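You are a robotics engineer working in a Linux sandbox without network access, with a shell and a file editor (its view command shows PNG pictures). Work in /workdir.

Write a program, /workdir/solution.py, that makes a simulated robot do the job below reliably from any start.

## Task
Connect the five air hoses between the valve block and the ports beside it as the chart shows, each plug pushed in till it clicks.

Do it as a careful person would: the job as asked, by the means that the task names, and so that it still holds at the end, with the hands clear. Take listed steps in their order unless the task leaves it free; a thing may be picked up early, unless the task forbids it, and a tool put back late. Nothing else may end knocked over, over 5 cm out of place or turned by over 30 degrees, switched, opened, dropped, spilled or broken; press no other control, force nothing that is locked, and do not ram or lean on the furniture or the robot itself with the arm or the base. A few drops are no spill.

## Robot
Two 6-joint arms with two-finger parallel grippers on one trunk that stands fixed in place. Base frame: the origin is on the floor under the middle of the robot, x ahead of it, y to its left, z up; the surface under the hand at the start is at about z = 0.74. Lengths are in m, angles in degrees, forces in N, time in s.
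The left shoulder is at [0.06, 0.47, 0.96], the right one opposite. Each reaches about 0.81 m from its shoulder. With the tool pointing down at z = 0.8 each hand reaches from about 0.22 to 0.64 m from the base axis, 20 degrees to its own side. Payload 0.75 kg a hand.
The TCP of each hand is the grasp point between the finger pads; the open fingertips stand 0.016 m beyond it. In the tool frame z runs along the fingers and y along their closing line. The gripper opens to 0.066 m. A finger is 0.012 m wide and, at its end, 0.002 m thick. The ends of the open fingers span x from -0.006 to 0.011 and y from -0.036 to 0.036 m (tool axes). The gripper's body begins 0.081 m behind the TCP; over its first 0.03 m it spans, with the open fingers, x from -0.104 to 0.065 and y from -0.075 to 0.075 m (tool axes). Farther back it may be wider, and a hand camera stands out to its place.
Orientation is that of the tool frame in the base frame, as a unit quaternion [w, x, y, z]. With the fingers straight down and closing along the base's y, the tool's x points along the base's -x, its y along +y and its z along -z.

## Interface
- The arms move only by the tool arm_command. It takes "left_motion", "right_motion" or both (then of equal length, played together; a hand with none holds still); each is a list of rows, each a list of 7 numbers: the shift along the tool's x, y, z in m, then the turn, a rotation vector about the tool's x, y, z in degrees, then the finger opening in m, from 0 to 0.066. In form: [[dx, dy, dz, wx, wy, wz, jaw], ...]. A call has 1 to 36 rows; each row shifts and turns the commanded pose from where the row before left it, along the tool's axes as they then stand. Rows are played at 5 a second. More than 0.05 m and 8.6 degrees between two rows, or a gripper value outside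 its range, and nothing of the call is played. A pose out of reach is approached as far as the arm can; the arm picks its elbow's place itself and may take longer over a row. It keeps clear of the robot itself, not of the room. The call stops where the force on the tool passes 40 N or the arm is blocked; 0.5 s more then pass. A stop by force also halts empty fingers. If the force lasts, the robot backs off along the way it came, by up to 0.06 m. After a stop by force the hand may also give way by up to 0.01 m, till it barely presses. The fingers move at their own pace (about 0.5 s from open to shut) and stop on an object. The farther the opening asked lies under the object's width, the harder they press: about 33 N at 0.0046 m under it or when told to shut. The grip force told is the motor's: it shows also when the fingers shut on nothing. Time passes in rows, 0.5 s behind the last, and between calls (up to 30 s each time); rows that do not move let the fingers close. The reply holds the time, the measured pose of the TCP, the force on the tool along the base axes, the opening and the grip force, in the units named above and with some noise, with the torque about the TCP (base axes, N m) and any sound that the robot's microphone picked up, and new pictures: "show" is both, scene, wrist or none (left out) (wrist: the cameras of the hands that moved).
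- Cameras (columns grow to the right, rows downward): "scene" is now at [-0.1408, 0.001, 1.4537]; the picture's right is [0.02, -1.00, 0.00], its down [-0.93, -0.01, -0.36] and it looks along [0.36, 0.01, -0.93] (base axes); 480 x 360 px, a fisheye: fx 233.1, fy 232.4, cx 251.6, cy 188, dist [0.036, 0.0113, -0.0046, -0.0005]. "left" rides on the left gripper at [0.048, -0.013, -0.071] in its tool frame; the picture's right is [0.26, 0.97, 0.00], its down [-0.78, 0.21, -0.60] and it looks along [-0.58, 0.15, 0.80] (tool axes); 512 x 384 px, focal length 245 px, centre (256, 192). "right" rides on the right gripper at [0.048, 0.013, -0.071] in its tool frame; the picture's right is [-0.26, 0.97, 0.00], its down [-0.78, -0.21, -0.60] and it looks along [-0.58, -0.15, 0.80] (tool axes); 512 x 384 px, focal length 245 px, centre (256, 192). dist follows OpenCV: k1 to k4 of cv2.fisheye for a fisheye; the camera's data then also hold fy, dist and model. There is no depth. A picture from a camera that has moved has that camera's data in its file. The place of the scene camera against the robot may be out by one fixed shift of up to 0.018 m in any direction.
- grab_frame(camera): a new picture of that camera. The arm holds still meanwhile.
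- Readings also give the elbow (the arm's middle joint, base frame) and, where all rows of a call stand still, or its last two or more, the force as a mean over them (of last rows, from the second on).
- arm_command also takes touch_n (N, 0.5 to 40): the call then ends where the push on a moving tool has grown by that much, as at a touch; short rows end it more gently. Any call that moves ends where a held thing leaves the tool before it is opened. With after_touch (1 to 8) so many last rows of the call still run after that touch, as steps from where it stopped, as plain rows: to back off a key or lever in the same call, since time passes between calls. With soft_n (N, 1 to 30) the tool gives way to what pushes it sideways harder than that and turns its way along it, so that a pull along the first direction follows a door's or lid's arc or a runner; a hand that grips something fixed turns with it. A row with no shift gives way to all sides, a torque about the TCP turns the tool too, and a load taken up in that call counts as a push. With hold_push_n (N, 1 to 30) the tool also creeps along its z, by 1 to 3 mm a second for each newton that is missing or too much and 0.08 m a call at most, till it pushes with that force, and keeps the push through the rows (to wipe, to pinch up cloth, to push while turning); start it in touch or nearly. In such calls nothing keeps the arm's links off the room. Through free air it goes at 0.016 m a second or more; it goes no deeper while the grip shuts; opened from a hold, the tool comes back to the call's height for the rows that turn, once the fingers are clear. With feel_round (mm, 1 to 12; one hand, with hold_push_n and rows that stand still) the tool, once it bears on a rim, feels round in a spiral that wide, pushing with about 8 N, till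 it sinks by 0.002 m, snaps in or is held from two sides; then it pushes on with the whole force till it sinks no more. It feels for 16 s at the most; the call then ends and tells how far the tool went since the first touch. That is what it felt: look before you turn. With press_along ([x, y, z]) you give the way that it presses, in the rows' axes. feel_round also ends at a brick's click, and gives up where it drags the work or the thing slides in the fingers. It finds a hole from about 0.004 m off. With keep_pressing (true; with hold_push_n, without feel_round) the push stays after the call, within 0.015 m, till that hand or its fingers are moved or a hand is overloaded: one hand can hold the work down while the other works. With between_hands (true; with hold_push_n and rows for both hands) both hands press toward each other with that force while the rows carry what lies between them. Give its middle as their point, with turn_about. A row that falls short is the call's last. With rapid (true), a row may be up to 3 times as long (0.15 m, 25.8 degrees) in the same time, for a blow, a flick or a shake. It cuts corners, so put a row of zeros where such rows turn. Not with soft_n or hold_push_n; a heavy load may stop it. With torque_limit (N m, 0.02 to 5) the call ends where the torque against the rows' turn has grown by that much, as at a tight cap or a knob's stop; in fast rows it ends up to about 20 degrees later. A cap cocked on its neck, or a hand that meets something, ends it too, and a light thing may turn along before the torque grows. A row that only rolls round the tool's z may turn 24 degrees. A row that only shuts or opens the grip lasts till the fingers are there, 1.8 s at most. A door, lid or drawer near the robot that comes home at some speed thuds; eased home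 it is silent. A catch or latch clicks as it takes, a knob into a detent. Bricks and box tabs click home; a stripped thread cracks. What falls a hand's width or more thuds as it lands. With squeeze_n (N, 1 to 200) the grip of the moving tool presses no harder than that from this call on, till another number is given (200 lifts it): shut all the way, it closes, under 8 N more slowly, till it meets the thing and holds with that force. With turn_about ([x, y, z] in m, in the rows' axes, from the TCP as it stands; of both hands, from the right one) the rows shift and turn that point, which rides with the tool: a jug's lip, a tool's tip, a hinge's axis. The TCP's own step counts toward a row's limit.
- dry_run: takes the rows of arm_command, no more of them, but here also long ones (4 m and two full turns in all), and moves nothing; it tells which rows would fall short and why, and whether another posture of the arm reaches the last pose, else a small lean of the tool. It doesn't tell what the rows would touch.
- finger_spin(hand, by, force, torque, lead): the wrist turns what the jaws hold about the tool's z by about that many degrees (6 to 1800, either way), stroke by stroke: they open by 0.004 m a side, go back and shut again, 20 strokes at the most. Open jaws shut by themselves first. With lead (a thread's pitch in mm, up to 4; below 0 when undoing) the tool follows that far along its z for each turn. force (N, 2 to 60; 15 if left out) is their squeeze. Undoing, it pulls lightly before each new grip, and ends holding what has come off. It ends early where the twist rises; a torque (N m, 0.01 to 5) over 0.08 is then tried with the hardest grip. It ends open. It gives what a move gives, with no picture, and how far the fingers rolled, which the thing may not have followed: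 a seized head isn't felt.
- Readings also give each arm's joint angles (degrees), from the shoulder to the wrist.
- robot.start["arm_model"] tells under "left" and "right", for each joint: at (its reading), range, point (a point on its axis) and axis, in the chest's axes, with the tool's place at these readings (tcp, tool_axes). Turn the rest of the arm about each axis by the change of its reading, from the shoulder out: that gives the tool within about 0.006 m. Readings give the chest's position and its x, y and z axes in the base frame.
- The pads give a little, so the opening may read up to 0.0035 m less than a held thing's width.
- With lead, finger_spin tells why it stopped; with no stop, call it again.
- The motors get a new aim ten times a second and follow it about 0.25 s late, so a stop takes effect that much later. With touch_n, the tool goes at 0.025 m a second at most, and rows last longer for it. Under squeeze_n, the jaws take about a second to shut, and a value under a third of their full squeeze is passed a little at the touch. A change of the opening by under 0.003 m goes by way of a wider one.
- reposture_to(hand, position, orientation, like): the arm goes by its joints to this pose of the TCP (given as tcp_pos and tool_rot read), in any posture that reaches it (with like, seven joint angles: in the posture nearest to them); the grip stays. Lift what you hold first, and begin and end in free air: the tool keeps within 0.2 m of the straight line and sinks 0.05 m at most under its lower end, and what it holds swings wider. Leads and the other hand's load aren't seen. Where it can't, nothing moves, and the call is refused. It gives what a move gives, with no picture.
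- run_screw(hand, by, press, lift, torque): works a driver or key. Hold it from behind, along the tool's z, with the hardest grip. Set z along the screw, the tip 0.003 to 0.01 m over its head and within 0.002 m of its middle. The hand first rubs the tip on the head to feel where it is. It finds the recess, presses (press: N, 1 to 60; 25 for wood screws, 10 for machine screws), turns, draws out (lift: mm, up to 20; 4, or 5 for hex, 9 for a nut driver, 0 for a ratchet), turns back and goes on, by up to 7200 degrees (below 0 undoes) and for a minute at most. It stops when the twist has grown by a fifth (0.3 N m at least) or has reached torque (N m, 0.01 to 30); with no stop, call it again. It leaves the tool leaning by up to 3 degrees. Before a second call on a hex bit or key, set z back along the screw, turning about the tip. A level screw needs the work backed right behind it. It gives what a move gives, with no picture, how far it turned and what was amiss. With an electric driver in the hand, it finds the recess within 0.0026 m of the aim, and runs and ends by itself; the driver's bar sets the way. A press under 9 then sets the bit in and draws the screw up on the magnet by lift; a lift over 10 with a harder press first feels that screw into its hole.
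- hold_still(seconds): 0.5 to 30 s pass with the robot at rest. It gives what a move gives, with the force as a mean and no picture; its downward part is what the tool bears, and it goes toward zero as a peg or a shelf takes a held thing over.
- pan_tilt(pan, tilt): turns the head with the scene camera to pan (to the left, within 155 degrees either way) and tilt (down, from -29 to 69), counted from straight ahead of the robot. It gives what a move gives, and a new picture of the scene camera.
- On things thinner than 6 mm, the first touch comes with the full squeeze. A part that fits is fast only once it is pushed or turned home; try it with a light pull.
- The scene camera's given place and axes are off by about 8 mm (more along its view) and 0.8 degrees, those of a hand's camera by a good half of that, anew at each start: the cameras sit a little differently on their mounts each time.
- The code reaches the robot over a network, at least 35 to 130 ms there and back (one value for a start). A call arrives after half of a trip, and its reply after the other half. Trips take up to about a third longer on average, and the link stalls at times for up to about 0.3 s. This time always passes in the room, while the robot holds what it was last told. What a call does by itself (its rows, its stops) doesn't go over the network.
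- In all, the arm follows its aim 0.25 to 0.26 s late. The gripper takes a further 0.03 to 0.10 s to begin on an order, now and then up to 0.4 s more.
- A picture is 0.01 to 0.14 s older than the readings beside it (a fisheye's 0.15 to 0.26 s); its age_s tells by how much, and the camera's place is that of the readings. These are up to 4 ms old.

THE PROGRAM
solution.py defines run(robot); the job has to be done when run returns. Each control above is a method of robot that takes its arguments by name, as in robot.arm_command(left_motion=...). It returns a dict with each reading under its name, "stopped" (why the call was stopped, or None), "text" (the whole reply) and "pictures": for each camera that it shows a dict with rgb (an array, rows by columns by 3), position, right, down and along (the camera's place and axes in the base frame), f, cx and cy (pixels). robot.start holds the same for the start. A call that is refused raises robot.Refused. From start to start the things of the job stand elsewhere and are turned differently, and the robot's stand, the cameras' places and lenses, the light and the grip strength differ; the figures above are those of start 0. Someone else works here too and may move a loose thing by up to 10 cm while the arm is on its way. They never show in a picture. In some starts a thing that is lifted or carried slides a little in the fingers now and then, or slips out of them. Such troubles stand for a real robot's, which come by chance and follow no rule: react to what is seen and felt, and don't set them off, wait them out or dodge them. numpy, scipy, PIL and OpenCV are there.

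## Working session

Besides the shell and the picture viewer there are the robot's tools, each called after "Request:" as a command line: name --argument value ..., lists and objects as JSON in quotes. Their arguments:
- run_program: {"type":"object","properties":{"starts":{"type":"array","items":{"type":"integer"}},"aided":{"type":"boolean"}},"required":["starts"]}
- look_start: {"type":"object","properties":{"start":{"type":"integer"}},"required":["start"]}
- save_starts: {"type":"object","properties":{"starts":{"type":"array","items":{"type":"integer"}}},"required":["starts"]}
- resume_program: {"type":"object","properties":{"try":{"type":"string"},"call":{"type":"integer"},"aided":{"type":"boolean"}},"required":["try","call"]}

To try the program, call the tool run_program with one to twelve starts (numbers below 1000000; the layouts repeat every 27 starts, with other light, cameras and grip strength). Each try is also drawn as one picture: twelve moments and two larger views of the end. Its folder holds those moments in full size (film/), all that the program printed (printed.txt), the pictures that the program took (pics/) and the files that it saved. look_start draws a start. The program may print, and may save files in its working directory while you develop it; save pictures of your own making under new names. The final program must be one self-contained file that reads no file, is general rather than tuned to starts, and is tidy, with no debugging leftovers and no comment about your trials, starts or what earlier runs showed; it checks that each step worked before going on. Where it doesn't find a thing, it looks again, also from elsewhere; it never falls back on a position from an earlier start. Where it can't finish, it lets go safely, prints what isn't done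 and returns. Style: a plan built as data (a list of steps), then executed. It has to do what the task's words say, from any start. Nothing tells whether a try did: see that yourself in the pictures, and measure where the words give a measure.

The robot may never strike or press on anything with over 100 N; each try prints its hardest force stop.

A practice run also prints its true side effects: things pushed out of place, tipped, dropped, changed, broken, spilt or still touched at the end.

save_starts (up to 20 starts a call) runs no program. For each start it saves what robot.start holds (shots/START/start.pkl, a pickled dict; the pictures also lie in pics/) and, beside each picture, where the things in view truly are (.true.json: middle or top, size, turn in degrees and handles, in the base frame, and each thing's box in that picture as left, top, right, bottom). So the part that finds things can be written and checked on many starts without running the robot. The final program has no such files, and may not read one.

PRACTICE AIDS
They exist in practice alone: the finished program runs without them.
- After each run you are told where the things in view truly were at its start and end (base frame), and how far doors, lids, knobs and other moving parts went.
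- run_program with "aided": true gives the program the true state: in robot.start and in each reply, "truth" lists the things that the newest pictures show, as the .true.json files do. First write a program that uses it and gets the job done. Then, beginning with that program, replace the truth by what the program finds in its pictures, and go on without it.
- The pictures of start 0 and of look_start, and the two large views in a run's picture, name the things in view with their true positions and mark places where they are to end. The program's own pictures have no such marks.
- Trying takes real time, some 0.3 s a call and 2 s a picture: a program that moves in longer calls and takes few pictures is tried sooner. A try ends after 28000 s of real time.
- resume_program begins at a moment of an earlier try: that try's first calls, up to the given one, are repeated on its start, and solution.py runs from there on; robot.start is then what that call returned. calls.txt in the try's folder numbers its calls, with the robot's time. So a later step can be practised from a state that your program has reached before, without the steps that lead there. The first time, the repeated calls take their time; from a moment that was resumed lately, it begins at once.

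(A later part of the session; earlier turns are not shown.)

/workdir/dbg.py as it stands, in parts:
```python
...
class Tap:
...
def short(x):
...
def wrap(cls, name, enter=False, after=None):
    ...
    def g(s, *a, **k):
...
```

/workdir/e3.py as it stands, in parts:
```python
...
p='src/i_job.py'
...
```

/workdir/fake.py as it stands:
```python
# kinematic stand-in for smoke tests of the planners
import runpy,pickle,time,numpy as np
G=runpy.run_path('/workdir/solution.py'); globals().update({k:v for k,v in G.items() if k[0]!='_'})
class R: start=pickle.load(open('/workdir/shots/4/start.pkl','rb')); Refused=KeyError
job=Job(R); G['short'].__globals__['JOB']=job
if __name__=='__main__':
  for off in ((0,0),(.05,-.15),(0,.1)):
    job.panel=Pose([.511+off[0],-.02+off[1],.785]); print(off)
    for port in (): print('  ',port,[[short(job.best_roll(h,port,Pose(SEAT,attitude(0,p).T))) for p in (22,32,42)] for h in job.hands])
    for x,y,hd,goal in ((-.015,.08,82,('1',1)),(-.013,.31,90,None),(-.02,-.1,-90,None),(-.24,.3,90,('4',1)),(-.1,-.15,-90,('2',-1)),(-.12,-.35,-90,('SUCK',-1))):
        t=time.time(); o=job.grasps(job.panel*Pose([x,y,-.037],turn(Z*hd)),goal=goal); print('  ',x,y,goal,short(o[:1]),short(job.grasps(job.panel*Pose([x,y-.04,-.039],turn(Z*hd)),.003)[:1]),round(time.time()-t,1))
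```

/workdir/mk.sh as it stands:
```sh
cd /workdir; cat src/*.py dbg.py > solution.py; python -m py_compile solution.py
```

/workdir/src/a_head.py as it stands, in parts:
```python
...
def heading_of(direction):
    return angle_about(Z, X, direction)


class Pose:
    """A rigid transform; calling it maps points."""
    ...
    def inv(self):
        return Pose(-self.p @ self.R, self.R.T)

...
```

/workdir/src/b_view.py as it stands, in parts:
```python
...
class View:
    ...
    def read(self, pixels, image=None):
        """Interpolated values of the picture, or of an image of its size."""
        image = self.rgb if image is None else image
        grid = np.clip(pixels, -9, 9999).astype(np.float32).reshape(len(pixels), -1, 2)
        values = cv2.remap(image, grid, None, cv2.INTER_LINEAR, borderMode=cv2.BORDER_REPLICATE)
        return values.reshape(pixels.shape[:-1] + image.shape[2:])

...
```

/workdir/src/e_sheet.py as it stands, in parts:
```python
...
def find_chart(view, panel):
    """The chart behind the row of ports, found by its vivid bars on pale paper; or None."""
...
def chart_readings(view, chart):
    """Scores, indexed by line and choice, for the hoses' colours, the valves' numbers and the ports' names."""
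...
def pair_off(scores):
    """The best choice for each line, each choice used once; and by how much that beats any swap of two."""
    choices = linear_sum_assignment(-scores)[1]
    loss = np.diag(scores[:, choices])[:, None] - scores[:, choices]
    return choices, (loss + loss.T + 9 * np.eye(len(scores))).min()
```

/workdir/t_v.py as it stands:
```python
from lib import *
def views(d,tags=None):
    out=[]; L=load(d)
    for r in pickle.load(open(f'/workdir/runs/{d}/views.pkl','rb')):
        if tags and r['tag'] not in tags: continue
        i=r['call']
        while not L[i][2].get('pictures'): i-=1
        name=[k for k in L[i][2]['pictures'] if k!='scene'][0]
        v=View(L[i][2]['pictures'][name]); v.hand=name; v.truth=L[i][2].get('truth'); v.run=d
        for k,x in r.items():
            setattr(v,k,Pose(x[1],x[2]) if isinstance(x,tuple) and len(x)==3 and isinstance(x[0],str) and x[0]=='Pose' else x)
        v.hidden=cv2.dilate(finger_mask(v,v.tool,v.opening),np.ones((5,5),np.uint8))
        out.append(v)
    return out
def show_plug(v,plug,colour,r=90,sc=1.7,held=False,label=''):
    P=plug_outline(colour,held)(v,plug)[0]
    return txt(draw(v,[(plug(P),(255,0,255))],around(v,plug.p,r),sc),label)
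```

Request:
run_program --starts '[17,18,19,21,23,24,26,3]' --aided true

```text
start 17: the program crashed; ended at 149 s after 46 calls; force stops 0; side effects: air white hose b is still touched; picture: runs/023_start17/film.png
truly, at the start (base frame, m): blue air hose middle [0.492, 0.17, 0.743]; blue hose plug middle [0.504, 0.402, 0.748], turned 176.0 degrees; blue hose plug middle [0.491, -0.063, 0.748], turned -178.0 degrees; white air hose middle [0.475, -0.044, 0.744]; white hose plug middle [0.501, 0.188, 0.748], turned 174.0 degrees; white hose plug middle [0.453, -0.276, 0.748], turned 175.0 degrees; red air hose middle [0.433, 0.059, 0.743]; red hose plug middle [0.465, 0.286, 0.748], turned -179.0 degrees; red hose plug middle [0.335, -0.147, 0.748], turned 146.0 degrees; green air hose middle [0.362, 0.1, 0.743]; green hose plug middle [0.384, 0.331, 0.748], turned 176.0 degrees; green hose plug middle [0.31, -0.125, 0.748], turned 159.0 degrees; yellow air hose middle [0.274, 0.183, 0.743]; yellow hose plug middle [0.265, 0.416, 0.748], turned -178.0 degrees; yellow hose plug middle [0.283, -0.05, 0.748], turned -178.0 degrees
truly, at the end (base frame, m): blue air hose middle [0.492, 0.17, 0.743]; blue hose plug middle [0.504, 0.402, 0.748], turned 176.0 degrees; white air hose middle [0.462, -0.047, 0.748]; white hose plug middle [0.501, 0.183, 0.748], turned 174.0 degrees; white hose plug middle [0.424, -0.276, 0.765], turned 175.0 degrees; red air hose middle [0.433, 0.059, 0.743]; red hose plug middle [0.465, 0.286, 0.748], turned -179.0 degrees; red hose plug middle [0.335, -0.147, 0.748], turned 146.0 degrees; green air hose middle [0.362, 0.1, 0.743]; green hose plug middle [0.384, 0.331, 0.748], turned 176.0 degrees;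 green hose plug middle [0.31, -0.125, 0.748], turned 159.0 degrees; yellow air hose middle [0.274, 0.183, 0.743]; yellow hose plug middle [0.265, 0.416, 0.748], turned -178.0 degrees; yellow hose plug middle [0.283, -0.05, 0.748], turned -178.0 degrees; blue-banded pack middle [0.392, -0.474, 0.765], turned 0.0 degrees; yellow-banded pack middle [0.477, -0.474, 0.765], turned 0.0 degrees
Traceback (most recent call last):
  File "solution.py", line 1887, in run
    main(TAP); print('real', round(time.time() - t0), 'cpu', round(time.process_time()))
    ~~~~^^^^^
  File "solution.py", line 1767, in run
    if execute(job, PREPARATION):
       ~~~~~~~^^^^^^^^^^^^^^^^^^
  File "solution.py", line 1760, in execute
    if not job.attempt(getattr(job, action), *arguments) and essential:
           ~~~~~~~~~~~^^^^^^^^^^^^^^^^^^^^^^^^^^^^^^^^^^
  File "solution.py", line 1689, in attempt
    action(*arguments)
    ~~~~~~^^^^^^^^^^^^
  File "solution.py", line 1711, in clear_front
    self.attempt(self.draw_back, colour, plug)
    ~~~~~~~~~~~~^^^^^^^^^^^^^^^^^^^^^^^^^^^^^^
  File "solution.py", line 1689, in attempt
    action(*arguments)
    ~~~~~~^^^^^^^^^^^^
  File "solution.py", line 1699, in draw_back
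    self.pick(colour, plug)
    ~~~~~~~~~^^^^^^^^^^^^^^
  File "solution.py", line 1819, in g
    try: r = f(s, *a, **k)
             ~^^^^^^^^^^^^
  File "solution.py", line 1399, in pick
    view = self.close_on(grasp, grasp.held, self.slide_for(view, colour, plug, grasp))
  File "solution.py", line 1824, in g
    x = after(s, r, *a, **k) if after else short(r)
        ~~~~~^^^^^^^^^^^^^^^
TypeError: hooks.<locals>.<lambda>() takes 4 positional arguments but 5 were given

start 18: the program crashed; ended at 209 s after 69 calls; force stops 0; side effects: air blue hose a is still touched; picture: runs/023_start18/film.png
truly, at the start (base frame, m): blue air hose middle [0.465, -0.098, 0.743]; blue hose plug middle [0.456, 0.135, 0.748], turned -178.0 degrees; white air hose middle [0.5, -0.023, 0.743]; white hose plug middle [0.504, 0.21, 0.748], turned 179.0 degrees; white hose plug middle [0.497, -0.256, 0.748], turned 179.0 degrees; red air hose middle [0.37, 0.01, 0.743]; red hose plug middle [0.376, 0.243, 0.748], turned 178.0 degrees; red hose plug middle [0.363, -0.223, 0.748], turned 178.0 degrees; green air hose middle [0.312, -0.106, 0.743]; green hose plug middle [0.315, 0.127, 0.748], turned 179.0 degrees; green hose plug middle [0.308, -0.339, 0.748], turned 179.0 degrees; yellow air hose middle [0.296, 0.02, 0.743]; yellow hose plug middle [0.314, 0.252, 0.748], turned 175.0 degrees; yellow hose plug middle [0.277, -0.213, 0.748], turned 175.0 degrees; air line chart middle [0.732, 0.012, 0.923], turned -87.0 degrees
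truly, at the end (base frame, m): blue air hose middle [0.464, -0.096, 0.748]; blue hose plug middle [0.453, 0.136, 0.77], turned -177.0 degrees; blue hose plug middle [0.474, -0.329, 0.748], turned -178.0 degrees; white air hose middle [0.5, -0.023, 0.743]; white hose plug middle [0.497, -0.256, 0.748], turned 179.0 degrees; red air hose middle [0.37, 0.01, 0.743]; red hose plug middle [0.376, 0.243, 0.748], turned 178.0 degrees; red hose plug middle [0.363, -0.223, 0.748], turned 178.0 degrees; green air hose middle [0.312, -0.106, 0.743]; green hose plug middle [0.315, 0.127, 0.748], turned 179.0 degrees; green hose plug middle [0.308, -0.339, 0.748], turned 179.0 degrees; yellow air hose middle [0.296, 0.02, 0.743]; yellow hose plug middle [0.314, 0.252, 0.748], turned 175.0 degrees; yellow hose plug middle [0.277, -0.213, 0.748], turned 175.0 degrees; red-banded pack middle [0.307, -0.574, 0.765], turned 0.0 degrees; blue-banded pack middle [0.392, -0.574, 0.765], turned 0.0 degrees
Traceback (most recent call last):
  File "solution.py", line 1887, in run
    main(TAP); print('real', round(time.time() - t0), 'cpu', round(time.process_time()))
    ~~~~^^^^^
  File "solution.py", line 1767, in run
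    if execute(job, PREPARATION):
       ~~~~~~~^^^^^^^^^^^^^^^^^^
  File "solution.py", line 1760, in execute
    if not job.attempt(getattr(job, action), *arguments) and essential:
           ~~~~~~~~~~~^^^^^^^^^^^^^^^^^^^^^^^^^^^^^^^^^^
  File "solution.py", line 1689, in attempt
    action(*arguments)
    ~~~~~~^^^^^^^^^^^^
  File "solution.py", line 1711, in clear_front
    self.attempt(self.draw_back, colour, plug)
    ~~~~~~~~~~~~^^^^^^^^^^^^^^^^^^^^^^^^^^^^^^
  File "solution.py", line 1689, in attempt
    action(*arguments)
    ~~~~~~^^^^^^^^^^^^
  File "solution.py", line 1699, in draw_back
    self.pick(colour, plug)
    ~~~~~~~~~^^^^^^^^^^^^^^
  File "solution.py", line 1819, in g
    try: r = f(s, *a, **k)
             ~^^^^^^^^^^^^
  File "solution.py", line 1399, in pick
    view = self.close_on(grasp, grasp.held, self.slide_for(view, colour, plug, grasp))
  File "solution.py", line 1824, in g
    x = after(s, r, *a, **k) if after else short(r)
        ~~~~~^^^^^^^^^^^^^^^
TypeError: hooks.<locals>.<lambda>() takes 4 positional arguments but 5 were given

start 19: the program crashed; ended at 129 s after 41 calls; force stops 0; side effects: air blue hose a is still touched; picture: runs/023_start19/film.png
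truly, at the start (base frame, m): blue air hose middle [0.467, 0.042, 0.743]; blue hose plug middle [0.464, 0.275, 0.748], turned -179.0 degrees; blue hose plug middle [0.47, -0.191, 0.748], turned -179.0 degrees; white air hose middle [0.418, -0.155, 0.743]; white hose plug middle [0.476, 0.071, 0.748], turned 166.0 degrees; white hose plug middle [0.359, -0.38, 0.748], turned 165.0 degrees; red air hose middle [0.364, 0.028, 0.743]; red hose plug middle [0.386, 0.26, 0.748], turned 175.0 degrees; red hose plug middle [0.34, -0.204, 0.748], turned 174.0 degrees; green air hose middle [0.305, -0.079, 0.744]; green hose plug middle [0.356, 0.145, 0.748], turned 155.0 degrees; green hose plug middle [0.291, -0.31, 0.748], turned 175.0 degrees; yellow air hose middle [0.309, 0.028, 0.743]; yellow hose plug middle [0.334, 0.259, 0.748], turned 172.0 degrees; yellow hose plug middle [0.305, -0.205, 0.748], turned -180.0 degrees; air line chart middle [0.708, 0.104, 0.923], turned -89.0 degrees
truly, at the end (base frame, m): blue air hose middle [0.466, 0.043, 0.749]; blue hose plug middle [0.46, 0.275, 0.771], turned -178.0 degrees; blue hose plug middle [0.47, -0.19, 0.748], turned -179.0 degrees; white air hose middle [0.418, -0.155, 0.743]; white hose plug middle [0.476, 0.071, 0.748], turned 166.0 degrees; white hose plug middle [0.359, -0.38, 0.748], turned 165.0 degrees; red air hose middle [0.364, 0.028, 0.743]; red hose plug middle [0.386, 0.26, 0.748], turned 175.0 degrees; red hose plug middle [0.34, -0.204, 0.748], turned 174.0 degrees; green air hose middle [0.305, -0.079, 0.744]; green hose plug middle [0.356, 0.145, 0.748], turned 155.0 degrees; green hose plug middle [0.291, -0.31, 0.748], turned 175.0 degrees; yellow air hose middle [0.309, 0.028, 0.743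]; yellow hose plug middle [0.334, 0.259, 0.748], turned 172.0 degrees; yellow hose plug middle [0.305, -0.205, 0.748], turned -180.0 degrees; red-banded pack middle [0.307, -0.574, 0.765], turned 0.0 degrees
Traceback (most recent call last):
  File "solution.py", line 1887, in run
    main(TAP); print('real', round(time.time() - t0), 'cpu', round(time.process_time()))
    ~~~~^^^^^
  File "solution.py", line 1767, in run
    if execute(job, PREPARATION):
       ~~~~~~~^^^^^^^^^^^^^^^^^^
  File "solution.py", line 1760, in execute
    if not job.attempt(getattr(job, action), *arguments) and essential:
           ~~~~~~~~~~~^^^^^^^^^^^^^^^^^^^^^^^^^^^^^^^^^^
  File "solution.py", line 1689, in attempt
    action(*arguments)
    ~~~~~~^^^^^^^^^^^^
  File "solution.py", line 1711, in clear_front
    self.attempt(self.draw_back, colour, plug)
    ~~~~~~~~~~~~^^^^^^^^^^^^^^^^^^^^^^^^^^^^^^
  File "solution.py", line 1689, in attempt
    action(*arguments)
    ~~~~~~^^^^^^^^^^^^
  File "solution.py", line 1699, in draw_back
    self.pick(colour, plug)
    ~~~~~~~~~^^^^^^^^^^^^^^
  File "solution.py", line 1819, in g
    try: r = f(s, *a, **k)
             ~^^^^^^^^^^^^
  File "solution.py", line 1399, in pick
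    view = self.close_on(grasp, grasp.held, self.slide_for(view, colour, plug, grasp))
  File "solution.py", line 1824, in g
    x = after(s, r, *a, **k) if after else short(r)
        ~~~~~^^^^^^^^^^^^^^^
TypeError: hooks.<locals>.<lambda>() takes 4 positional arguments but 5 were given

start 21: the program crashed; ended at 231 s after 76 calls; force stops 0; side effects: air blue hose a is still touched; picture: runs/023_start21/film.png
truly, at the start (base frame, m): blue air hose middle [0.474, 0.039, 0.743]; blue hose plug middle [0.471, 0.272, 0.748], turned 180.0 degrees; blue hose plug middle [0.494, -0.193, 0.748], turned -172.0 degrees; white air hose middle [0.451, -0.077, 0.743]; white hose plug middle [0.425, 0.155, 0.748], turned -173.0 degrees; white hose plug middle [0.478, -0.308, 0.748], turned -174.0 degrees; red air hose middle [0.359, 0.024, 0.744]; red hose plug middle [0.362, 0.256, 0.748], turned 178.0 degrees; red hose plug middle [0.316, -0.201, 0.748], turned 153.0 degrees; green air hose middle [0.348, -0.079, 0.743]; green hose plug middle [0.329, 0.153, 0.748], turned -175.0 degrees; green hose plug middle [0.368, -0.311, 0.748], turned -176.0 degrees; yellow air hose middle [0.308, 0.07, 0.743]; yellow hose plug middle [0.309, 0.303, 0.748], turned 180.0 degrees; yellow hose plug middle [0.306, -0.163, 0.748], turned 178.0 degrees
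truly, at the end (base frame, m): blue air hose middle [0.466, 0.041, 0.747]; blue hose plug middle [0.443, 0.272, 0.764], turned -180.0 degrees; blue hose plug middle [0.494, -0.191, 0.748], turned -173.0 degrees; white air hose middle [0.451, -0.077, 0.743]; white hose plug middle [0.425, 0.155, 0.748], turned -173.0 degrees; white hose plug middle [0.478, -0.308, 0.748], turned -174.0 degrees; red air hose middle [0.359, 0.024, 0.744]; red hose plug middle [0.362, 0.256, 0.748], turned 178.0 degrees; red hose plug middle [0.316, -0.201, 0.748], turned 153.0 degrees; green air hose middle [0.348, -0.079, 0.743]; green hose plug middle [0.329, 0.153, 0.748], turned -175.0 degrees; green hose plug middle [0.368, -0.311, 0.748], turned -176.0 degrees; yellow air hose middle [0.308, 0.07, 0.743]; yellow hose plug middle [0.309, 0.303, 0.748], turned 180.0 degrees; yellow hose plug middle [0.306, -0.163, 0.748], turned 178.0 degrees; red-banded pack middle [0.307, -0.574, 0.765], turned 0.0 degrees
Traceback (most recent call last):
  File "solution.py", line 1887, in run
    main(TAP); print('real', round(time.time() - t0), 'cpu', round(time.process_time()))
    ~~~~^^^^^
  File "solution.py", line 1767, in run
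    if execute(job, PREPARATION):
       ~~~~~~~^^^^^^^^^^^^^^^^^^
  File "solution.py", line 1760, in execute
    if not job.attempt(getattr(job, action), *arguments) and essential:
           ~~~~~~~~~~~^^^^^^^^^^^^^^^^^^^^^^^^^^^^^^^^^^
  File "solution.py", line 1689, in attempt
    action(*arguments)
    ~~~~~~^^^^^^^^^^^^
  File "solution.py", line 1711, in clear_front
    self.attempt(self.draw_back, colour, plug)
    ~~~~~~~~~~~~^^^^^^^^^^^^^^^^^^^^^^^^^^^^^^
  File "solution.py", line 1689, in attempt
    action(*arguments)
    ~~~~~~^^^^^^^^^^^^
  File "solution.py", line 1699, in draw_back
    self.pick(colour, plug)
    ~~~~~~~~~^^^^^^^^^^^^^^
  File "solution.py", line 1819, in g
    try: r = f(s, *a, **k)
             ~^^^^^^^^^^^^
  File "solution.py", line 1399, in pick
    view = self.close_on(grasp, grasp.held, self.slide_for(view, colour, plug, grasp))
  File "solution.py", line 1824, in g
    x = after(s, r, *a, **k) if after else short(r)
        ~~~~~^^^^^^^^^^^^^^^
TypeError: hooks.<locals>.<lambda>() takes 4 positional arguments but 5 were given

start 23: the program crashed; ended at 199 s after 62 calls; force stops 0; side effects: air white hose b is still touched; picture: runs/023_start23/film.png
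truly, at the start (base frame, m): blue air hose middle [0.447, 0.13, 0.744]; blue hose plug middle [0.417, 0.361, 0.748], turned -172.0 degrees; blue hose plug middle [0.483, -0.1, 0.748], turned -167.0 degrees; white air hose middle [0.468, 0.034, 0.743]; white hose plug middle [0.493, 0.265, 0.748], turned 174.0 degrees; white hose plug middle [0.446, -0.198, 0.748], turned 177.0 degrees; red air hose middle [0.371, 0.086, 0.743]; red hose plug middle [0.371, 0.319, 0.748], turned 179.0 degrees; red hose plug middle [0.353, -0.145, 0.748], turned 164.0 degrees; green air hose middle [0.361, -0.058, 0.743]; green hose plug middle [0.32, 0.171, 0.748], turned -170.0 degrees; green hose plug middle [0.399, -0.287, 0.748], turned -171.0 degrees; yellow air hose middle [0.284, 0.015, 0.743]; yellow hose plug middle [0.303, 0.248, 0.748], turned 175.0 degrees; yellow hose plug middle [0.264, -0.217, 0.748], turned 175.0 degrees; air line chart middle [0.719, 0.094, 0.923], turned -80.0 degrees
truly, at the end (base frame, m): blue air hose middle [0.444, 0.129, 0.744]; blue hose plug middle [0.417, 0.361, 0.748], turned -172.0 degrees; blue hose plug middle [0.482, -0.1, 0.748], turned -163.0 degrees; white air hose middle [0.46, 0.03, 0.746]; white hose plug middle [0.416, -0.197, 0.764], turned 178.0 degrees; red air hose middle [0.371, 0.086, 0.743]; red hose plug middle [0.371, 0.319, 0.748], turned 179.0 degrees; red hose plug middle [0.353, -0.145, 0.748], turned 164.0 degrees; green air hose middle [0.361, -0.058, 0.743]; green hose plug middle [0.32, 0.171, 0.748], turned -170.0 degrees; green hose plug middle [0.399, -0.287, 0.748], turned -171.0 degrees; yellow air hose middle [0.284, 0.015, 0.743]; yellow hose plug middle [0.303, 0.248, 0.748], turned 175.0 degrees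; yellow hose plug middle [0.264, -0.217, 0.748], turned 175.0 degrees; blue-banded pack middle [0.392, -0.474, 0.765], turned 0.0 degrees; yellow-banded pack middle [0.477, -0.474, 0.765], turned 0.0 degrees
Traceback (most recent call last):
  File "solution.py", line 1887, in run
    main(TAP); print('real', round(time.time() - t0), 'cpu', round(time.process_time()))
    ~~~~^^^^^
  File "solution.py", line 1767, in run
    if execute(job, PREPARATION):
       ~~~~~~~^^^^^^^^^^^^^^^^^^
  File "solution.py", line 1760, in execute
    if not job.attempt(getattr(job, action), *arguments) and essential:
           ~~~~~~~~~~~^^^^^^^^^^^^^^^^^^^^^^^^^^^^^^^^^^
  File "solution.py", line 1689, in attempt
    action(*arguments)
    ~~~~~~^^^^^^^^^^^^
  File "solution.py", line 1711, in clear_front
    self.attempt(self.draw_back, colour, plug)
    ~~~~~~~~~~~~^^^^^^^^^^^^^^^^^^^^^^^^^^^^^^
  File "solution.py", line 1689, in attempt
    action(*arguments)
    ~~~~~~^^^^^^^^^^^^
  File "solution.py", line 1699, in draw_back
    self.pick(colour, plug)
    ~~~~~~~~~^^^^^^^^^^^^^^
  File "solution.py", line 1819, in g
    try: r = f(s, *a, **k)
             ~^^^^^^^^^^^^
  File "solution.py", line 1399, in pick
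    view = self.close_on(grasp, grasp.held, self.slide_for(view, colour, plug, grasp))
  File "solution.py", line 1824, in g
    x = after(s, r, *a, **k) if after else short(r)
        ~~~~~^^^^^^^^^^^^^^^
TypeError: hooks.<locals>.<lambda>() takes 4 positional arguments but 5 were given

start 24: the program crashed; ended at 284 s after 92 calls; force stops 0; side effects: air blue hose a is still touched; picture: runs/023_start24/film.png
truly, at the start (base frame, m): blue air hose middle [0.471, -0.063, 0.743]; blue hose plug middle [0.469, 0.17, 0.748], turned -179.0 degrees; blue hose plug middle [0.475, -0.295, 0.748], turned -173.0 degrees; white air hose middle [0.497, -0.207, 0.744]; white hose plug middle [0.453, 0.019, 0.748], turned -177.0 degrees; white hose plug middle [0.532, -0.436, 0.748], turned -175.0 degrees; red air hose middle [0.414, -0.029, 0.743]; red hose plug middle [0.394, 0.204, 0.748], turned -175.0 degrees; red hose plug middle [0.434, -0.261, 0.748], turned -175.0 degrees; green air hose middle [0.383, -0.176, 0.744]; green hose plug middle [0.39, 0.056, 0.748], turned -174.0 degrees; green hose plug middle [0.364, -0.408, 0.748], turned 176.0 degrees; yellow air hose middle [0.381, -0.148, 0.743]; yellow hose plug middle [0.341, 0.075, 0.748], turned 173.0 degrees; yellow hose plug middle [0.423, -0.372, 0.748], turned 179.0 degrees
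truly, at the end (base frame, m): blue air hose middle [0.471, -0.062, 0.749]; blue hose plug middle [0.469, 0.169, 0.772], turned -179.0 degrees; blue hose plug middle [0.475, -0.295, 0.748], turned -174.0 degrees; white air hose middle [0.463, -0.151, 0.745]; white hose plug middle [0.44, 0.079, 0.748], turned -168.0 degrees; white hose plug middle [0.467, -0.384, 0.748], turned -175.0 degrees; red air hose middle [0.414, -0.029, 0.743]; red hose plug middle [0.394, 0.204, 0.748], turned -175.0 degrees; red hose plug middle [0.434, -0.261, 0.748], turned -175.0 degrees; green air hose middle [0.383, -0.176, 0.744]; green hose plug middle [0.39, 0.056, 0.748], turned -174.0 degrees; green hose plug middle [0.364, -0.408, 0.748], turned 176.0 degrees; yellow air hose middle [0.381, -0.148, 0.743]; yellow hose plug middle [0.341, 0.075, 0.748], turned 173.0 degrees; yellow hose plug middle [0.423, -0.372, 0.748], turned 179.0 degrees; red-banded pack middle [0.357, -0.674, 0.765], turned 0.0 degrees
Traceback (most recent call last):
  File "solution.py", line 1887, in run
    main(TAP); print('real', round(time.time() - t0), 'cpu', round(time.process_time()))
    ~~~~^^^^^
  File "solution.py", line 1768, in run
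    execute(job, work_plan(job.lines))
    ~~~~~~~^^^^^^^^^^^^^^^^^^^^^^^^^^^
  File "solution.py", line 1760, in execute
    if not job.attempt(getattr(job, action), *arguments) and essential:
           ~~~~~~~~~~~^^^^^^^^^^^^^^^^^^^^^^^^^^^^^^^^^^
  File "solution.py", line 1689, in attempt
    action(*arguments)
    ~~~~~~^^^^^^^^^^^^
  File "solution.py", line 1727, in connect
    self.attempt(self.connect_end if self.last_seen[colour] else self.bring_out, colour, ports)
    ~~~~~~~~~~~~^^^^^^^^^^^^^^^^^^^^^^^^^^^^^^^^^^^^^^^^^^^^^^^^^^^^^^^^^^^^^^^^^^^^^^^^^^^^^^^
  File "solution.py", line 1689, in attempt
    action(*arguments)
    ~~~~~~^^^^^^^^^^^^
  File "solution.py", line 1612, in connect_end
    ready = self.pick(colour, plug, goal)
  File "solution.py", line 1819, in g
    try: r = f(s, *a, **k)
             ~^^^^^^^^^^^^
  File "solution.py", line 1399, in pick
    view = self.close_on(grasp, grasp.held, self.slide_for(view, colour, plug, grasp))
  File "solution.py", line 1824, in g
    x = after(s, r, *a, **k) if after else short(r)
        ~~~~~^^^^^^^^^^^^^^^
TypeError: hooks.<locals>.<lambda>() takes 4 positional arguments but 5 were given

start 26: the program crashed; ended at 188 s after 61 calls; force stops 0; side effects: air blue hose a is still touched; picture: runs/023_start26/film.png
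truly, at the start (base frame, m): blue air hose middle [0.465, 0.092, 0.743]; blue hose plug middle [0.452, 0.325, 0.748], turned -177.0 degrees; blue hose plug middle [0.478, -0.141, 0.748], turned -177.0 degrees; white air hose middle [0.453, -0.054, 0.743]; white hose plug middle [0.422, 0.176, 0.748], turned -172.0 degrees; white hose plug middle [0.485, -0.285, 0.748], turned -172.0 degrees; red air hose middle [0.387, 0.073, 0.743]; red hose plug middle [0.391, 0.306, 0.748], turned 179.0 degrees; red hose plug middle [0.383, -0.16, 0.748], turned 179.0 degrees; green air hose middle [0.356, -0.027, 0.743]; green hose plug middle [0.335, 0.205, 0.748], turned -175.0 degrees; green hose plug middle [0.377, -0.26, 0.748], turned -175.0 degrees; yellow air hose middle [0.273, 0.026, 0.743]; yellow hose plug middle [0.273, 0.259, 0.748], turned -180.0 degrees; yellow hose plug middle [0.274, -0.207, 0.748], turned -180.0 degrees; air line chart middle [0.707, 0.096, 0.923], turned -94.0 degrees
truly, at the end (base frame, m): blue air hose middle [0.455, 0.095, 0.747]; blue hose plug middle [0.421, 0.324, 0.764], turned -176.0 degrees; blue hose plug middle [0.478, -0.137, 0.748], turned -177.0 degrees; white air hose middle [0.453, -0.054, 0.743]; white hose plug middle [0.422, 0.176, 0.748], turned -172.0 degrees; white hose plug middle [0.485, -0.285, 0.748], turned -172.0 degrees; red air hose middle [0.387, 0.073, 0.743]; red hose plug middle [0.391, 0.306, 0.748], turned 179.0 degrees; red hose plug middle [0.383, -0.16, 0.748], turned 179.0 degrees; green air hose middle [0.356, -0.027, 0.743]; green hose plug middle [0.335, 0.205, 0.748], turned -175.0 degrees; green hose plug middle [0.377, -0.26, 0.748], turned -175.0 degrees; yellow air hose middle [0.273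, 0.026, 0.743]; yellow hose plug middle [0.273, 0.259, 0.748], turned -180.0 degrees; yellow hose plug middle [0.274, -0.207, 0.748], turned -180.0 degrees; red-banded pack middle [0.307, -0.524, 0.765], turned 0.0 degrees
Traceback (most recent call last):
  File "solution.py", line 1887, in run
    main(TAP); print('real', round(time.time() - t0), 'cpu', round(time.process_time()))
    ~~~~^^^^^
  File "solution.py", line 1767, in run
    if execute(job, PREPARATION):
       ~~~~~~~^^^^^^^^^^^^^^^^^^
  File "solution.py", line 1760, in execute
    if not job.attempt(getattr(job, action), *arguments) and essential:
           ~~~~~~~~~~~^^^^^^^^^^^^^^^^^^^^^^^^^^^^^^^^^^
  File "solution.py", line 1689, in attempt
    action(*arguments)
    ~~~~~~^^^^^^^^^^^^
  File "solution.py", line 1711, in clear_front
    self.attempt(self.draw_back, colour, plug)
    ~~~~~~~~~~~~^^^^^^^^^^^^^^^^^^^^^^^^^^^^^^
  File "solution.py", line 1689, in attempt
    action(*arguments)
    ~~~~~~^^^^^^^^^^^^
  File "solution.py", line 1699, in draw_back
    self.pick(colour, plug)
    ~~~~~~~~~^^^^^^^^^^^^^^
  File "solution.py", line 1819, in g
    try: r = f(s, *a, **k)
             ~^^^^^^^^^^^^
  File "solution.py", line 1399, in pick
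    view = self.close_on(grasp, grasp.held, self.slide_for(view, colour, plug, grasp))
  File "solution.py", line 1824, in g
    x = after(s, r, *a, **k) if after else short(r)
        ~~~~~^^^^^^^^^^^^^^^
TypeError: hooks.<locals>.<lambda>() takes 4 positional arguments but 5 were given

start 3: the program crashed; ended at 234 s after 77 calls; force stops 0; side effects: air blue hose a is still touched; picture: runs/023_start3/film.png
truly, at the start (base frame, m): blue air hose middle [0.478, -0.03, 0.743]; blue hose plug middle [0.462, 0.203, 0.748], turned -176.0 degrees; blue hose plug middle [0.494, -0.262, 0.748], turned -176.0 degrees; white air hose middle [0.414, -0.007, 0.743]; white hose plug middle [0.419, 0.226, 0.748], turned 179.0 degrees; white hose plug middle [0.409, -0.24, 0.748], turned 179.0 degrees; red air hose middle [0.337, 0.046, 0.744]; red hose plug middle [0.339, 0.279, 0.748], turned -180.0 degrees; red hose plug middle [0.339, -0.186, 0.748], turned -172.0 degrees; green air hose middle [0.34, -0.059, 0.743]; green hose plug middle [0.308, 0.17, 0.748], turned -175.0 degrees; green hose plug middle [0.364, -0.289, 0.748], turned -179.0 degrees; yellow air hose middle [0.287, 0.02, 0.743]; yellow hose plug middle [0.294, 0.253, 0.748], turned 178.0 degrees; yellow hose plug middle [0.28, -0.213, 0.748], turned 178.0 degrees; air line chart middle [0.713, 0.069, 0.923], turned -100.0 degrees
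truly, at the end (base frame, m): blue air hose middle [0.464, -0.027, 0.747]; blue hose plug middle [0.43, 0.202, 0.766], turned -177.0 degrees; blue hose plug middle [0.494, -0.258, 0.748], turned -176.0 degrees; white air hose middle [0.414, -0.007, 0.743]; white hose plug middle [0.419, 0.226, 0.748], turned 179.0 degrees; white hose plug middle [0.409, -0.24, 0.748], turned 179.0 degrees; red air hose middle [0.337, 0.046, 0.744]; red hose plug middle [0.339, 0.279, 0.748], turned -180.0 degrees; red hose plug middle [0.339, -0.186, 0.748], turned -172.0 degrees; green air hose middle [0.34, -0.059, 0.743]; green hose plug middle [0.308, 0.17, 0.748], turned -175.0 degrees; green hose plug middle [0.364, -0.289, 0.748], turned -179.0 degrees; yellow air hose middle [0.287, 0.02, 0.743]; yellow hose plug middle [0.294, 0.253, 0.748], turned 178.0 degrees; yellow hose plug middle [0.28, -0.213, 0.748], turned 178.0 degrees; red-banded pack middle [0.307, -0.574, 0.765], turned 0.0 degrees
Traceback (most recent call last):
  File "solution.py", line 1887, in run
    main(TAP); print('real', round(time.time() - t0), 'cpu', round(time.process_time()))
    ~~~~^^^^^
  File "solution.py", line 1767, in run
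    if execute(job, PREPARATION):
       ~~~~~~~^^^^^^^^^^^^^^^^^^
  File "solution.py", line 1760, in execute
    if not job.attempt(getattr(job, action), *arguments) and essential:
           ~~~~~~~~~~~^^^^^^^^^^^^^^^^^^^^^^^^^^^^^^^^^^
  File "solution.py", line 1689, in attempt
    action(*arguments)
    ~~~~~~^^^^^^^^^^^^
  File "solution.py", line 1711, in clear_front
    self.attempt(self.draw_back, colour, plug)
    ~~~~~~~~~~~~^^^^^^^^^^^^^^^^^^^^^^^^^^^^^^
  File "solution.py", line 1689, in attempt
    action(*arguments)
    ~~~~~~^^^^^^^^^^^^
  File "solution.py", line 1699, in draw_back
    self.pick(colour, plug)
    ~~~~~~~~~^^^^^^^^^^^^^^
  File "solution.py", line 1819, in g
    try: r = f(s, *a, **k)
             ~^^^^^^^^^^^^
  File "solution.py", line 1399, in pick
    view = self.close_on(grasp, grasp.held, self.slide_for(view, colour, plug, grasp))
  File "solution.py", line 1824, in g
    x = after(s, r, *a, **k) if after else short(r)
        ~~~~~^^^^^^^^^^^^^^^
TypeError: hooks.<locals>.<lambda>() takes 4 positional arguments but 5 were given
```

```bash
cd /workdir && cat dbg.py; for d in runs/023_*; do echo $d; grep -iE "chart|lines" $d/out.txt | cut -c1-250 | tail -3; done
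```

```text
# ======== development harness
import pickle, contextlib, time, traceback, sys
np.set_printoptions(precision=4, suppress=True, linewidth=170)
class Tap:
    def __init__(s, robot):
        s.r, s.start, s.Refused, s.log, s.truth = robot, robot.start, robot.Refused, [], []
    def __getattr__(s, n):
        def f(**k):
            try: rep = getattr(s.r, n)(**k)
            except s.Refused as e:
                say('! refused', n, e); raise
            s.log.append((n, k, rep))
            if rep.get('truth'): s.truth = rep['truth']
            if rep.get('stopped') or rep.get('heard') not in (None, 'snap'): say('!', rep.get('heard'), (rep.get('stopped') or '')[11:70], rep.get('stops so far', ''))
            return rep
        return f
VIEWS = []; FEED = []; FP = []; DEPTH = [0]
def say(*a): print('%4d' % len(TAP.log), '  ' * DEPTH[0], *a)
def mm(v): return (np.array(v)*1000).round(1)
def keep(tag, v, **k):
    c = lambda x: ('Pose', x.p, x.R) if isinstance(x, Pose) else x
    VIEWS.append(dict(tag=tag, call=len(TAP.log), pose=c(v.pose), tool=c(v.tool), focal=v.focal, opening=v.opening, q=v.q, **{a: c(b) for a, b in k.items()}))
def short(x):
    if isinstance(x, Pose):
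        e = JOB.panel.inv() * x if JOB.panel else x
        return '<%.0f %.0f %.1f h%.0f t%.0f>' % (*(e.p * 1000 + [0, 0, 45]), heading_of(e.R[:, 0]), np.degrees(e.R[2, 0]))
    if isinstance(x, Grasp): return f'G({x.hand.name[0]} f{x.flip} p{x.pitch} l{x.lean} j{x.jaw*1000:.0f} room{JOB.clearance(x.open,x.jaw)*1000:.0f} ease{x.hand.ease(x.open):.0f})'
    if isinstance(x, Hand): return x.name
    if isinstance(x, View): return ''
    if isinstance(x, (list, tuple)): return '(' + ' '.join(short(y) for y in x) + ')'
    if isinstance(x, dict): return ' '.join(f'{k}:{short(y)}' for k, y in x.items())
    if isinstance(x, (float, np.floating)): return '%.3g' % x
    return str(x)
def truly(colour, p):
    T = [t for t in TAP.truth if t['name'] == colour + ' hose plug']
    if not T: return ''
    t = min(T, key=lambda t: np.linalg.norm(t['centre'] - p.p))
    return f"err{mm(p([.002,0,0]) - t['centre'])} {(heading_of(p.R[:,0]) - t['yaw']) % 180 - 90:.0f} tilt{t.get('tilt')}"
def wrap(cls, name, enter=False, after=None):
    f = getattr(cls, name)
    def g(s, *a, **k):
        if enter: say(name, short(a)); DEPTH[0] += 1
        try: r = f(s, *a, **k)
        except Stuck:
            if name == 'spot_plug': keep('nospot', a[0], colour=a[1], plug=a[2], panel=s.panel, taken=dict(s.taken))
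            raise
        finally: DEPTH[0] -= enter
        x = after(s, r, *a, **k) if after else short(r)
        if x and x != 'None': say(name, '->', x)
        return r
    setattr(cls, name, g)
def hooks():
    init = Job.__init__
    def i2(s, r):
        global JOB
        JOB = s; init(s, r)
    Job.__init__ = i2
    view = Hand.view
    def v2(s):
        global LAST
        LAST = view(s); return LAST
    Hand.view = v2
    G = globals(); MET = {}
    for n in ('track_held', 'track_panel'):
        def t(*a, f=G[n], n=n, **k):
            r = f(*a, **k); MET[n] = round(r[1], 2); return r
        G[n] = t
    def cal(s, r, name):
        h = s.hands[name == 'right']; e = [h.pose_at(q).gap_to(s.panel*t)*[1000,1000,1000,1,1,1] for g, q, t in s.sightings if g is h]
        return f'{name} n{len(e)} panel {s.panel.p} {turn_of(s.panel.R)[2]:.1f} f{h.focal[0]:.1f} mount{mm(h.mount.p)} faults{h.faults[:7].round(1)} max{np.abs(e).max(0).round(1)}'
    def sf(s, r, st, colours):
        keep('survey', LAST, panel=s.panel, station=st, taken=dict(s.taken), found=[(c, q, p.p, p.R) for c, q, p in r])
        return short(st[:2]) + ' ' + ' '.join(f'{c[0]}{q:.2f}{short(p)}' for c, q, p in r)
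    def spot(s, r, v, c, ex):
        keep('spot', v, colour=c, plug=r, panel=s.panel, taken=dict(s.taken)); return short(r) + f' crowd{crowding(v, v.masks, set(TINTS) - {c}, r):.2f} ' + truly(c, r)
    def heldtxt(s): return f"held{mm(s.held.p)} p{np.degrees(np.arcsin(s.held.R[2,0])):.0f} met{MET.get('track_held')} open{s.holder.opening}"
    def pick(s, r, c, *a):
        keep('held', LAST, colour=c, plug=LAST.tool * s.held); return f'{r} {heldtxt(s)} {truly(c, LAST.tool * s.held)}'
    def aim(s, r, v, c, port, panel):
        keep('aim', v, colour=c, plug=v.tool * s.held, panel=r, port=port, taken=dict(s.taken))
        return f"tip{mm((r.inv() * v.tool * s.held)(TIP) - port_place(port))} d{mm(r(port_place(port)) - panel(port_place(port)))} met{MET['track_panel']} {heldtxt(s)}"
    def feed(s, r, panel, port, roll):
        t = ' '.join(FEED); FEED.clear(); FP.clear(); return f'{r} {t}'
    f0 = Job.feed
    def f1(s, *a):
        FP[:] = a[:2]
        try: return f0(s, *a)
        finally: FP.clear()
    Job.feed = f1
    def seated(s, r, v, c, port): keep('seated', v, colour=c, port=port, panel=s.panel, taken=dict(s.taken), ok=r and r[1]); return f'{port} {r and mm(r[1])} ' + str([t['centre'][0] for t in TAP.truth if t['name'] == c + ' hose plug' and abs(t['centre'][1] + .02 - port_place(port)[1]) < .13 and t['centre'][2] > .775]) if not r or r[1] > .001 else ''
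    def go(s, r, pose, *a, **k):
        e = s.pose.gap_to(pose)
        if FP:
            FEED.append('%.1f,%.1f,%.1f' % tuple(JOB.tip_at(*FP) * 1000) + ('P%.0f' % np.linalg.norm(s.push) if s.push.any() else '') + '*' * s.clicked); return
        if (k.get('touch') and (r or np.linalg.norm(e[:3]) > .003)) or np.linalg.norm(e[:3]) > .007 or np.linalg.norm(e[3:]) > 4:
            return f"{r if k.get('touch') else ''} off{mm(-e[:3])} {np.linalg.norm(e[3:]):.0f} F{s.force} open{s.opening}" + (f' q{s.q.round()} want{s.joints_for(pose).round()}' if np.linalg.norm(e[:3]) > .012 else '')
    wrap(Job, 'calibrate', after=cal); wrap(Job, 'search_from', after=sf); wrap(Job, 'spot_plug', after=spot); wrap(Job, 'spot_hose', after=lambda s, r, v, c, e: keep('hose', v, colour=c, plug=r, panel=s.panel, taken=dict(s.taken)) or short(r)); wrap(Job, 'choose'); wrap(Job, 'close_on', after=lambda s, r, g, h: g.radius < .005 and f'open{g.hand.opening}')
    wrap(Job, 'pick', True, pick); wrap(Job, 'aim_at', after=aim); wrap(Job, 'feed', after=feed); wrap(Job, 'plug_in_port', after=seated); wrap(Hand, 'go', after=go)
    wrap(Job, 'set_down', True, lambda s, r, c, *a: short(s.last_seen[c][-1])); wrap(Job, 'push_home', True); wrap(Job, 'let_go', True); wrap(Job, 'check_ports', True)
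    wrap(Job, 'look_from', after=lambda s, r, st, p: keep('chart', r, panel=s.panel) if p else None)
    wrap(Job, 'slide_for', after=lambda s, r, *a: r is not None and 'SLIDE')
    wrap(Job, 'is_covered', after=lambda s, r, *a: r and 'COVERED')
    for n in ('pick_by_hose', 'push_again', 'read_chart', 'draw_through', 'bring_out'):
        if hasattr(Job, n): wrap(Job, n, True)
main = run
def run(robot):
    global TAP
    TAP = Tap(robot); hooks(); t0 = time.time()
    try:
        with open('out.txt', 'w', buffering=1) as f, contextlib.redirect_stdout(f):
            main(TAP); print('real', round(time.time() - t0), 'cpu', round(time.process_time()))
    finally:
        pickle.dump(VIEWS, open('views.pkl', 'wb'))
        pickle.dump([('start', {}, robot.start)] + TAP.log, open('log.pkl', 'wb'))
runs/023_start17
  26  read_chart ()
runs/023_start18
  26  read_chart ()
runs/023_start19
  26  read_chart ()
runs/023_start21
  26  read_chart ()
runs/023_start23
  26  read_chart ()
runs/023_start24
  25  read_chart ()
runs/023_start26
  26  read_chart ()
runs/023_start3
  26  read_chart ()
```

```bash
cd /workdir && python - <<'E'
s=open('dbg.py').read()
s=s.replace("""        x = after(s, r, *a, **k) if after else short(r)
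""","""        try: x = after(s, r, *a, **k) if after else short(r)
        except Exception as e: x = 'hook failed %r' % e
""")
s=s.replace("after=lambda s, r, g, h: g.radius","after=lambda s, r, g, *h: g.radius")
s=s.replace("for n in ('pick_by_hose', 'push_again', 'read_chart', 'draw_through', 'bring_out'):","wrap(Job, 'read_chart', True, lambda s, r: str(s.lines))\n    for n in ('pick_by_hose', 'push_again', 'draw_through', 'bring_out'):")
open('dbg.py','w').write(s)
E
sh mk.sh; for d in runs/023_*; do echo $d $(grep -A1 read_chart $d/out.txt | tail -1 | cut -c1-30); done; cat t_ch4.py | head -40; python t_ch4.py 023 2>&1 | cut -c1-220 | tail -20
```

```text
runs/023_start17 29 search_from -> (-0.2 0.3
runs/023_start18 57 search_from -> (-0.2 0.3
runs/023_start19 29 search_from -> (-0.2 0.3
runs/023_start21 57 search_from -> (-0.2 0.3
runs/023_start23 50 search_from -> (-0.2 0.3
runs/023_start24 51 search_from -> (-0.2 0.3
runs/023_start26 48 search_from -> (-0.2 0.3
runs/023_start3 57 search_from -> (-0.2 0.3
exec(open('fake.py').read().split("if __name__")[0])
import t_v,glob,itertools,sys
for d in sorted(glob.glob('runs/'+sys.argv[1]+'*')):
    V=t_v.views(d[5:],['chart']); it=itertools.cycle(V); n=[]
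    job.panel=Pose(V[0].panel.p,V[0].panel.R); job.travel=lambda *a,**k:n.append(1) or next(it)
    job.read_chart(); print(d,len(n),job.lines)
runs/023_start17 2 [('white', '1', 'SUCK'), ('blue', '2', 'FOLD'), ('red', '3', 'BACK'), ('yellow', '4', 'EJECT'), ('green', '5', 'BLOW')]
runs/023_start18 18 [('white', '1', 'SUCK'), ('blue', '2', 'FOLD'), ('red', '3', 'BACK'), ('yellow', '4', 'EJECT'), ('green', '5', 'BLOW')]
runs/023_start19 2 [('white', '1', 'SUCK'), ('blue', '2', 'FOLD'), ('red', '3', 'BACK'), ('yellow', '4', 'EJECT'), ('green', '5', 'BLOW')]
runs/023_start21 18 [('white', '1', 'SUCK'), ('blue', '2', 'FOLD'), ('red', '3', 'BACK'), ('yellow', '4', 'EJECT'), ('green', '5', 'BLOW')]
runs/023_start23 15 [('white', '1', 'SUCK'), ('blue', '2', 'FOLD'), ('red', '3', 'BACK'), ('yellow', '4', 'EJECT'), ('green', '5', 'BLOW')]
runs/023_start24 18 [('white', '1', 'SUCK'), ('blue', '2', 'FOLD'), ('red', '3', 'BACK'), ('yellow', '4', 'EJECT'), ('green', '5', 'BLOW')]
runs/023_start26 13 [('white', '1', 'SUCK'), ('blue', '2', 'FOLD'), ('red', '3', 'BACK'), ('yellow', '4', 'EJECT'), ('green', '5', 'BLOW')]
runs/023_start3 18 [('white', '1', 'SUCK'), ('blue', '2', 'FOLD'), ('red', '3', 'BACK'), ('yellow', '4', 'EJECT'), ('green', '5', 'BLOW')]
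```

```bash
cd /workdir && cat > t_ch5.py <<'E'
exec(open('fake.py').read().split("if __name__")[0])
import t_v,glob,itertools,sys
for d in sorted(glob.glob('runs/'+sys.argv[1]+'*')):
    V=t_v.views(d[5:],['chart']); panel=Pose(V[0].panel.p,V[0].panel.R)
    sums, counts = np.zeros((3, 5, 5)), np.zeros((3, 5, 1)); out=[]
    for view in V:
        chart = find_chart(view, panel)
        readings = chart_readings(view, chart) if chart else np.zeros_like(sums)
        legible = (readings.max(2, keepdims=True) > 0.7) & (readings[1:].max() > 0.8)
        sums, counts = sums + readings * legible, counts + legible
        choices, margins = zip(*(pair_off(scores) for scores in sums / np.maximum(counts, 1)))
        out.append('%d%d%d:%.2f/%.2f'%(*legible.sum((1,2)),margins[1],margins[2]))
    print(d[5:],' '.join(out[:9]), '|', out[-1], counts[...,0].astype(int).tolist())
E
python t_ch5.py 023; python t_ch5.py 022
```

```text
023_start17 525:0.00/0.70 551:0.15/0.71 | 551:0.15/0.71 [[2, 2, 2, 2, 2], [2, 2, 1, 1, 1], [2, 1, 1, 1, 1]]
023_start18 554:0.11/0.49 550:0.08/0.49 535:0.09/0.70 000:0.09/0.70 450:0.06/0.70 000:0.06/0.70 521:0.06/0.69 000:0.06/0.69 000:0.06/0.69 | 000:0.06/0.71 [[9, 9, 9, 9, 8], [9, 9, 8, 7, 7], [6, 4, 4, 4, 3]]
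023_start19 505:0.00/0.66 553:0.14/0.68 | 553:0.14/0.68 [[2, 2, 2, 2, 2], [1, 1, 1, 1, 1], [2, 2, 2, 1, 1]]
023_start21 535:0.00/0.71 552:0.10/0.71 525:0.12/0.73 000:0.12/0.73 550:0.11/0.73 000:0.11/0.73 525:0.10/0.71 550:0.12/0.71 000:0.12/0.71 | 000:0.07/0.71 [[10, 10, 10, 10, 9], [10, 10, 8, 6, 6], [7, 7, 6, 6, 5]]
023_start23 552:0.19/0.00 550:0.16/0.00 000:0.16/0.00 000:0.16/0.00 000:0.16/0.00 000:0.16/0.00 530:0.15/0.00 000:0.15/0.00 000:0.15/0.00 | 505:0.14/0.71 [[6, 6, 6, 6, 6], [5, 5, 5, 4, 4], [3, 3, 2, 2, 1]]
023_start24 550:0.10/0.00 540:0.07/0.00 555:0.06/0.69 515:0.07/0.69 000:0.07/0.69 000:0.07/0.69 550:0.08/0.69 000:0.08/0.69 533:0.09/0.68 | 000:0.06/0.70 [[10, 10, 10, 10, 10], [10, 9, 8, 8, 7], [5, 5, 5, 4, 4]]
023_start26 524:0.00/0.52 550:0.12/0.52 000:0.12/0.52 000:0.12/0.52 000:0.12/0.52 000:0.12/0.52 501:0.12/0.53 550:0.13/0.53 000:0.13/0.53 | 545:0.13/0.67 [[5, 5, 5, 5, 5], [4, 4, 3, 3, 2], [3, 2, 2, 2, 1]]
023_start3 000:0.00/0.00 550:0.06/0.00 000:0.06/0.00 000:0.06/0.00 000:0.06/0.00 000:0.06/0.00 000:0.06/0.00 540:0.08/0.00 000:0.08/0.00 | 000:0.10/0.69 [[6, 6, 6, 6, 6], [6, 6, 4, 4, 3], [3, 3, 3, 2, 2]]
022_start17 535:0.00/0.70 000:0.00/0.70 000:0.00/0.70 550:0.12/0.70 000:0.12/0.70 000:0.12/0.70 | 000:0.12/0.70 [[2, 2, 2, 2, 2], [2, 2, 2, 1, 1], [1, 1, 1, 1, 1]]
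022_start21 545:0.07/0.71 515:0.10/0.71 000:0.10/0.71 550:0.13/0.71 545:0.11/0.72 000:0.11/0.72 | 000:0.11/0.72 [[4, 4, 4, 4, 4], [4, 3, 3, 3, 1], [3, 3, 3, 3, 3]]
022_start23 553:0.17/0.00 515:0.19/0.71 000:0.19/0.71 000:0.19/0.71 513:0.20/0.71 000:0.20/0.71 | 000:0.20/0.71 [[3, 3, 3, 3, 3], [3, 1, 1, 1, 1], [3, 3, 3, 1, 1]]
```

```bash
cd /workdir && cat > t_ch6.py <<'E'
exec(open('fake.py').read().split("if __name__")[0])
import t_v,glob,itertools,sys
tab=[]
for d in sorted(glob.glob('runs/'+sys.argv[1]+'*')):
    V=t_v.views(d[5:],['chart']); panel=Pose(V[0].panel.p,V[0].panel.R); out=[]
    for view in V:
        chart = find_chart(view, panel)
        readings = chart_readings(view, chart) if chart else np.zeros((3,5,5))
        legible = (readings.max(2, keepdims=True) > 0.7) & (readings[1:].max() > 0.8)
        out.append('%d%d%d'%tuple(legible.sum((1,2))))
        if legible.sum()>9: c=panel.inv()*chart
    print('%-12s'%d[5:],' '.join(out), c.p.round(2), round(heading_of(c.R[:,0])))
E
python t_ch6.py 023; sed -n 1,30p t_v.py; python - <<'E'
exec(open('/workdir/fake.py').read().split("if __name__")[0])
import t_v
V=t_v.views('023_start3',['chart'])
ims=[cv2.resize(np.uint8(v.rgb),(320,240)) for v in V]
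cv2.imwrite('v/a.png',np.vstack([np.hstack(ims[i:i+6]) for i in (0,6,12)])[...,::-1])
E
```

```text
023_start17  525 551 [0.17 0.07 0.19] 7
023_start18  554 550 535 000 450 000 521 000 000 000 000 000 555 551 555 000 550 000 [0.2  0.03 0.19] 3
023_start19  505 553 [0.18 0.12 0.19] 1
023_start21  535 552 525 000 550 000 525 550 000 000 000 000 555 554 435 000 550 000 [0.28 0.08 0.19] 1
023_start23  552 550 000 000 000 000 530 000 000 000 000 000 554 550 505 [0.19 0.01 0.19] 10
023_start24  550 540 555 515 000 000 550 000 533 000 000 000 550 550 555 545 000 000 [ 0.21 -0.01  0.19] 2
023_start26  524 550 000 000 000 000 501 550 000 000 000 000 545 [0.17 0.07 0.19] -4
023_start3   000 550 000 000 000 000 000 540 000 000 000 000 525 553 525 000 550 000 [0.18 0.09 0.19] -10
from lib import *
def views(d,tags=None):
    out=[]; L=load(d)
    for r in pickle.load(open(f'/workdir/runs/{d}/views.pkl','rb')):
        if tags and r['tag'] not in tags: continue
        i=r['call']
        while not L[i][2].get('pictures'): i-=1
        name=[k for k in L[i][2]['pictures'] if k!='scene'][0]
        v=View(L[i][2]['pictures'][name]); v.hand=name; v.truth=L[i][2].get('truth'); v.run=d
        for k,x in r.items():
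            setattr(v,k,Pose(x[1],x[2]) if isinstance(x,tuple) and len(x)==3 and isinstance(x[0],str) and x[0]=='Pose' else x)
        v.hidden=cv2.dilate(finger_mask(v,v.tool,v.opening),np.ones((5,5),np.uint8))
        out.append(v)
    return out
def show_plug(v,plug,colour,r=90,sc=1.7,held=False,label=''):
    P=plug_outline(colour,held)(v,plug)[0]
    return txt(draw(v,[(plug(P),(255,0,255))],around(v,plug.p,r),sc),label)
```

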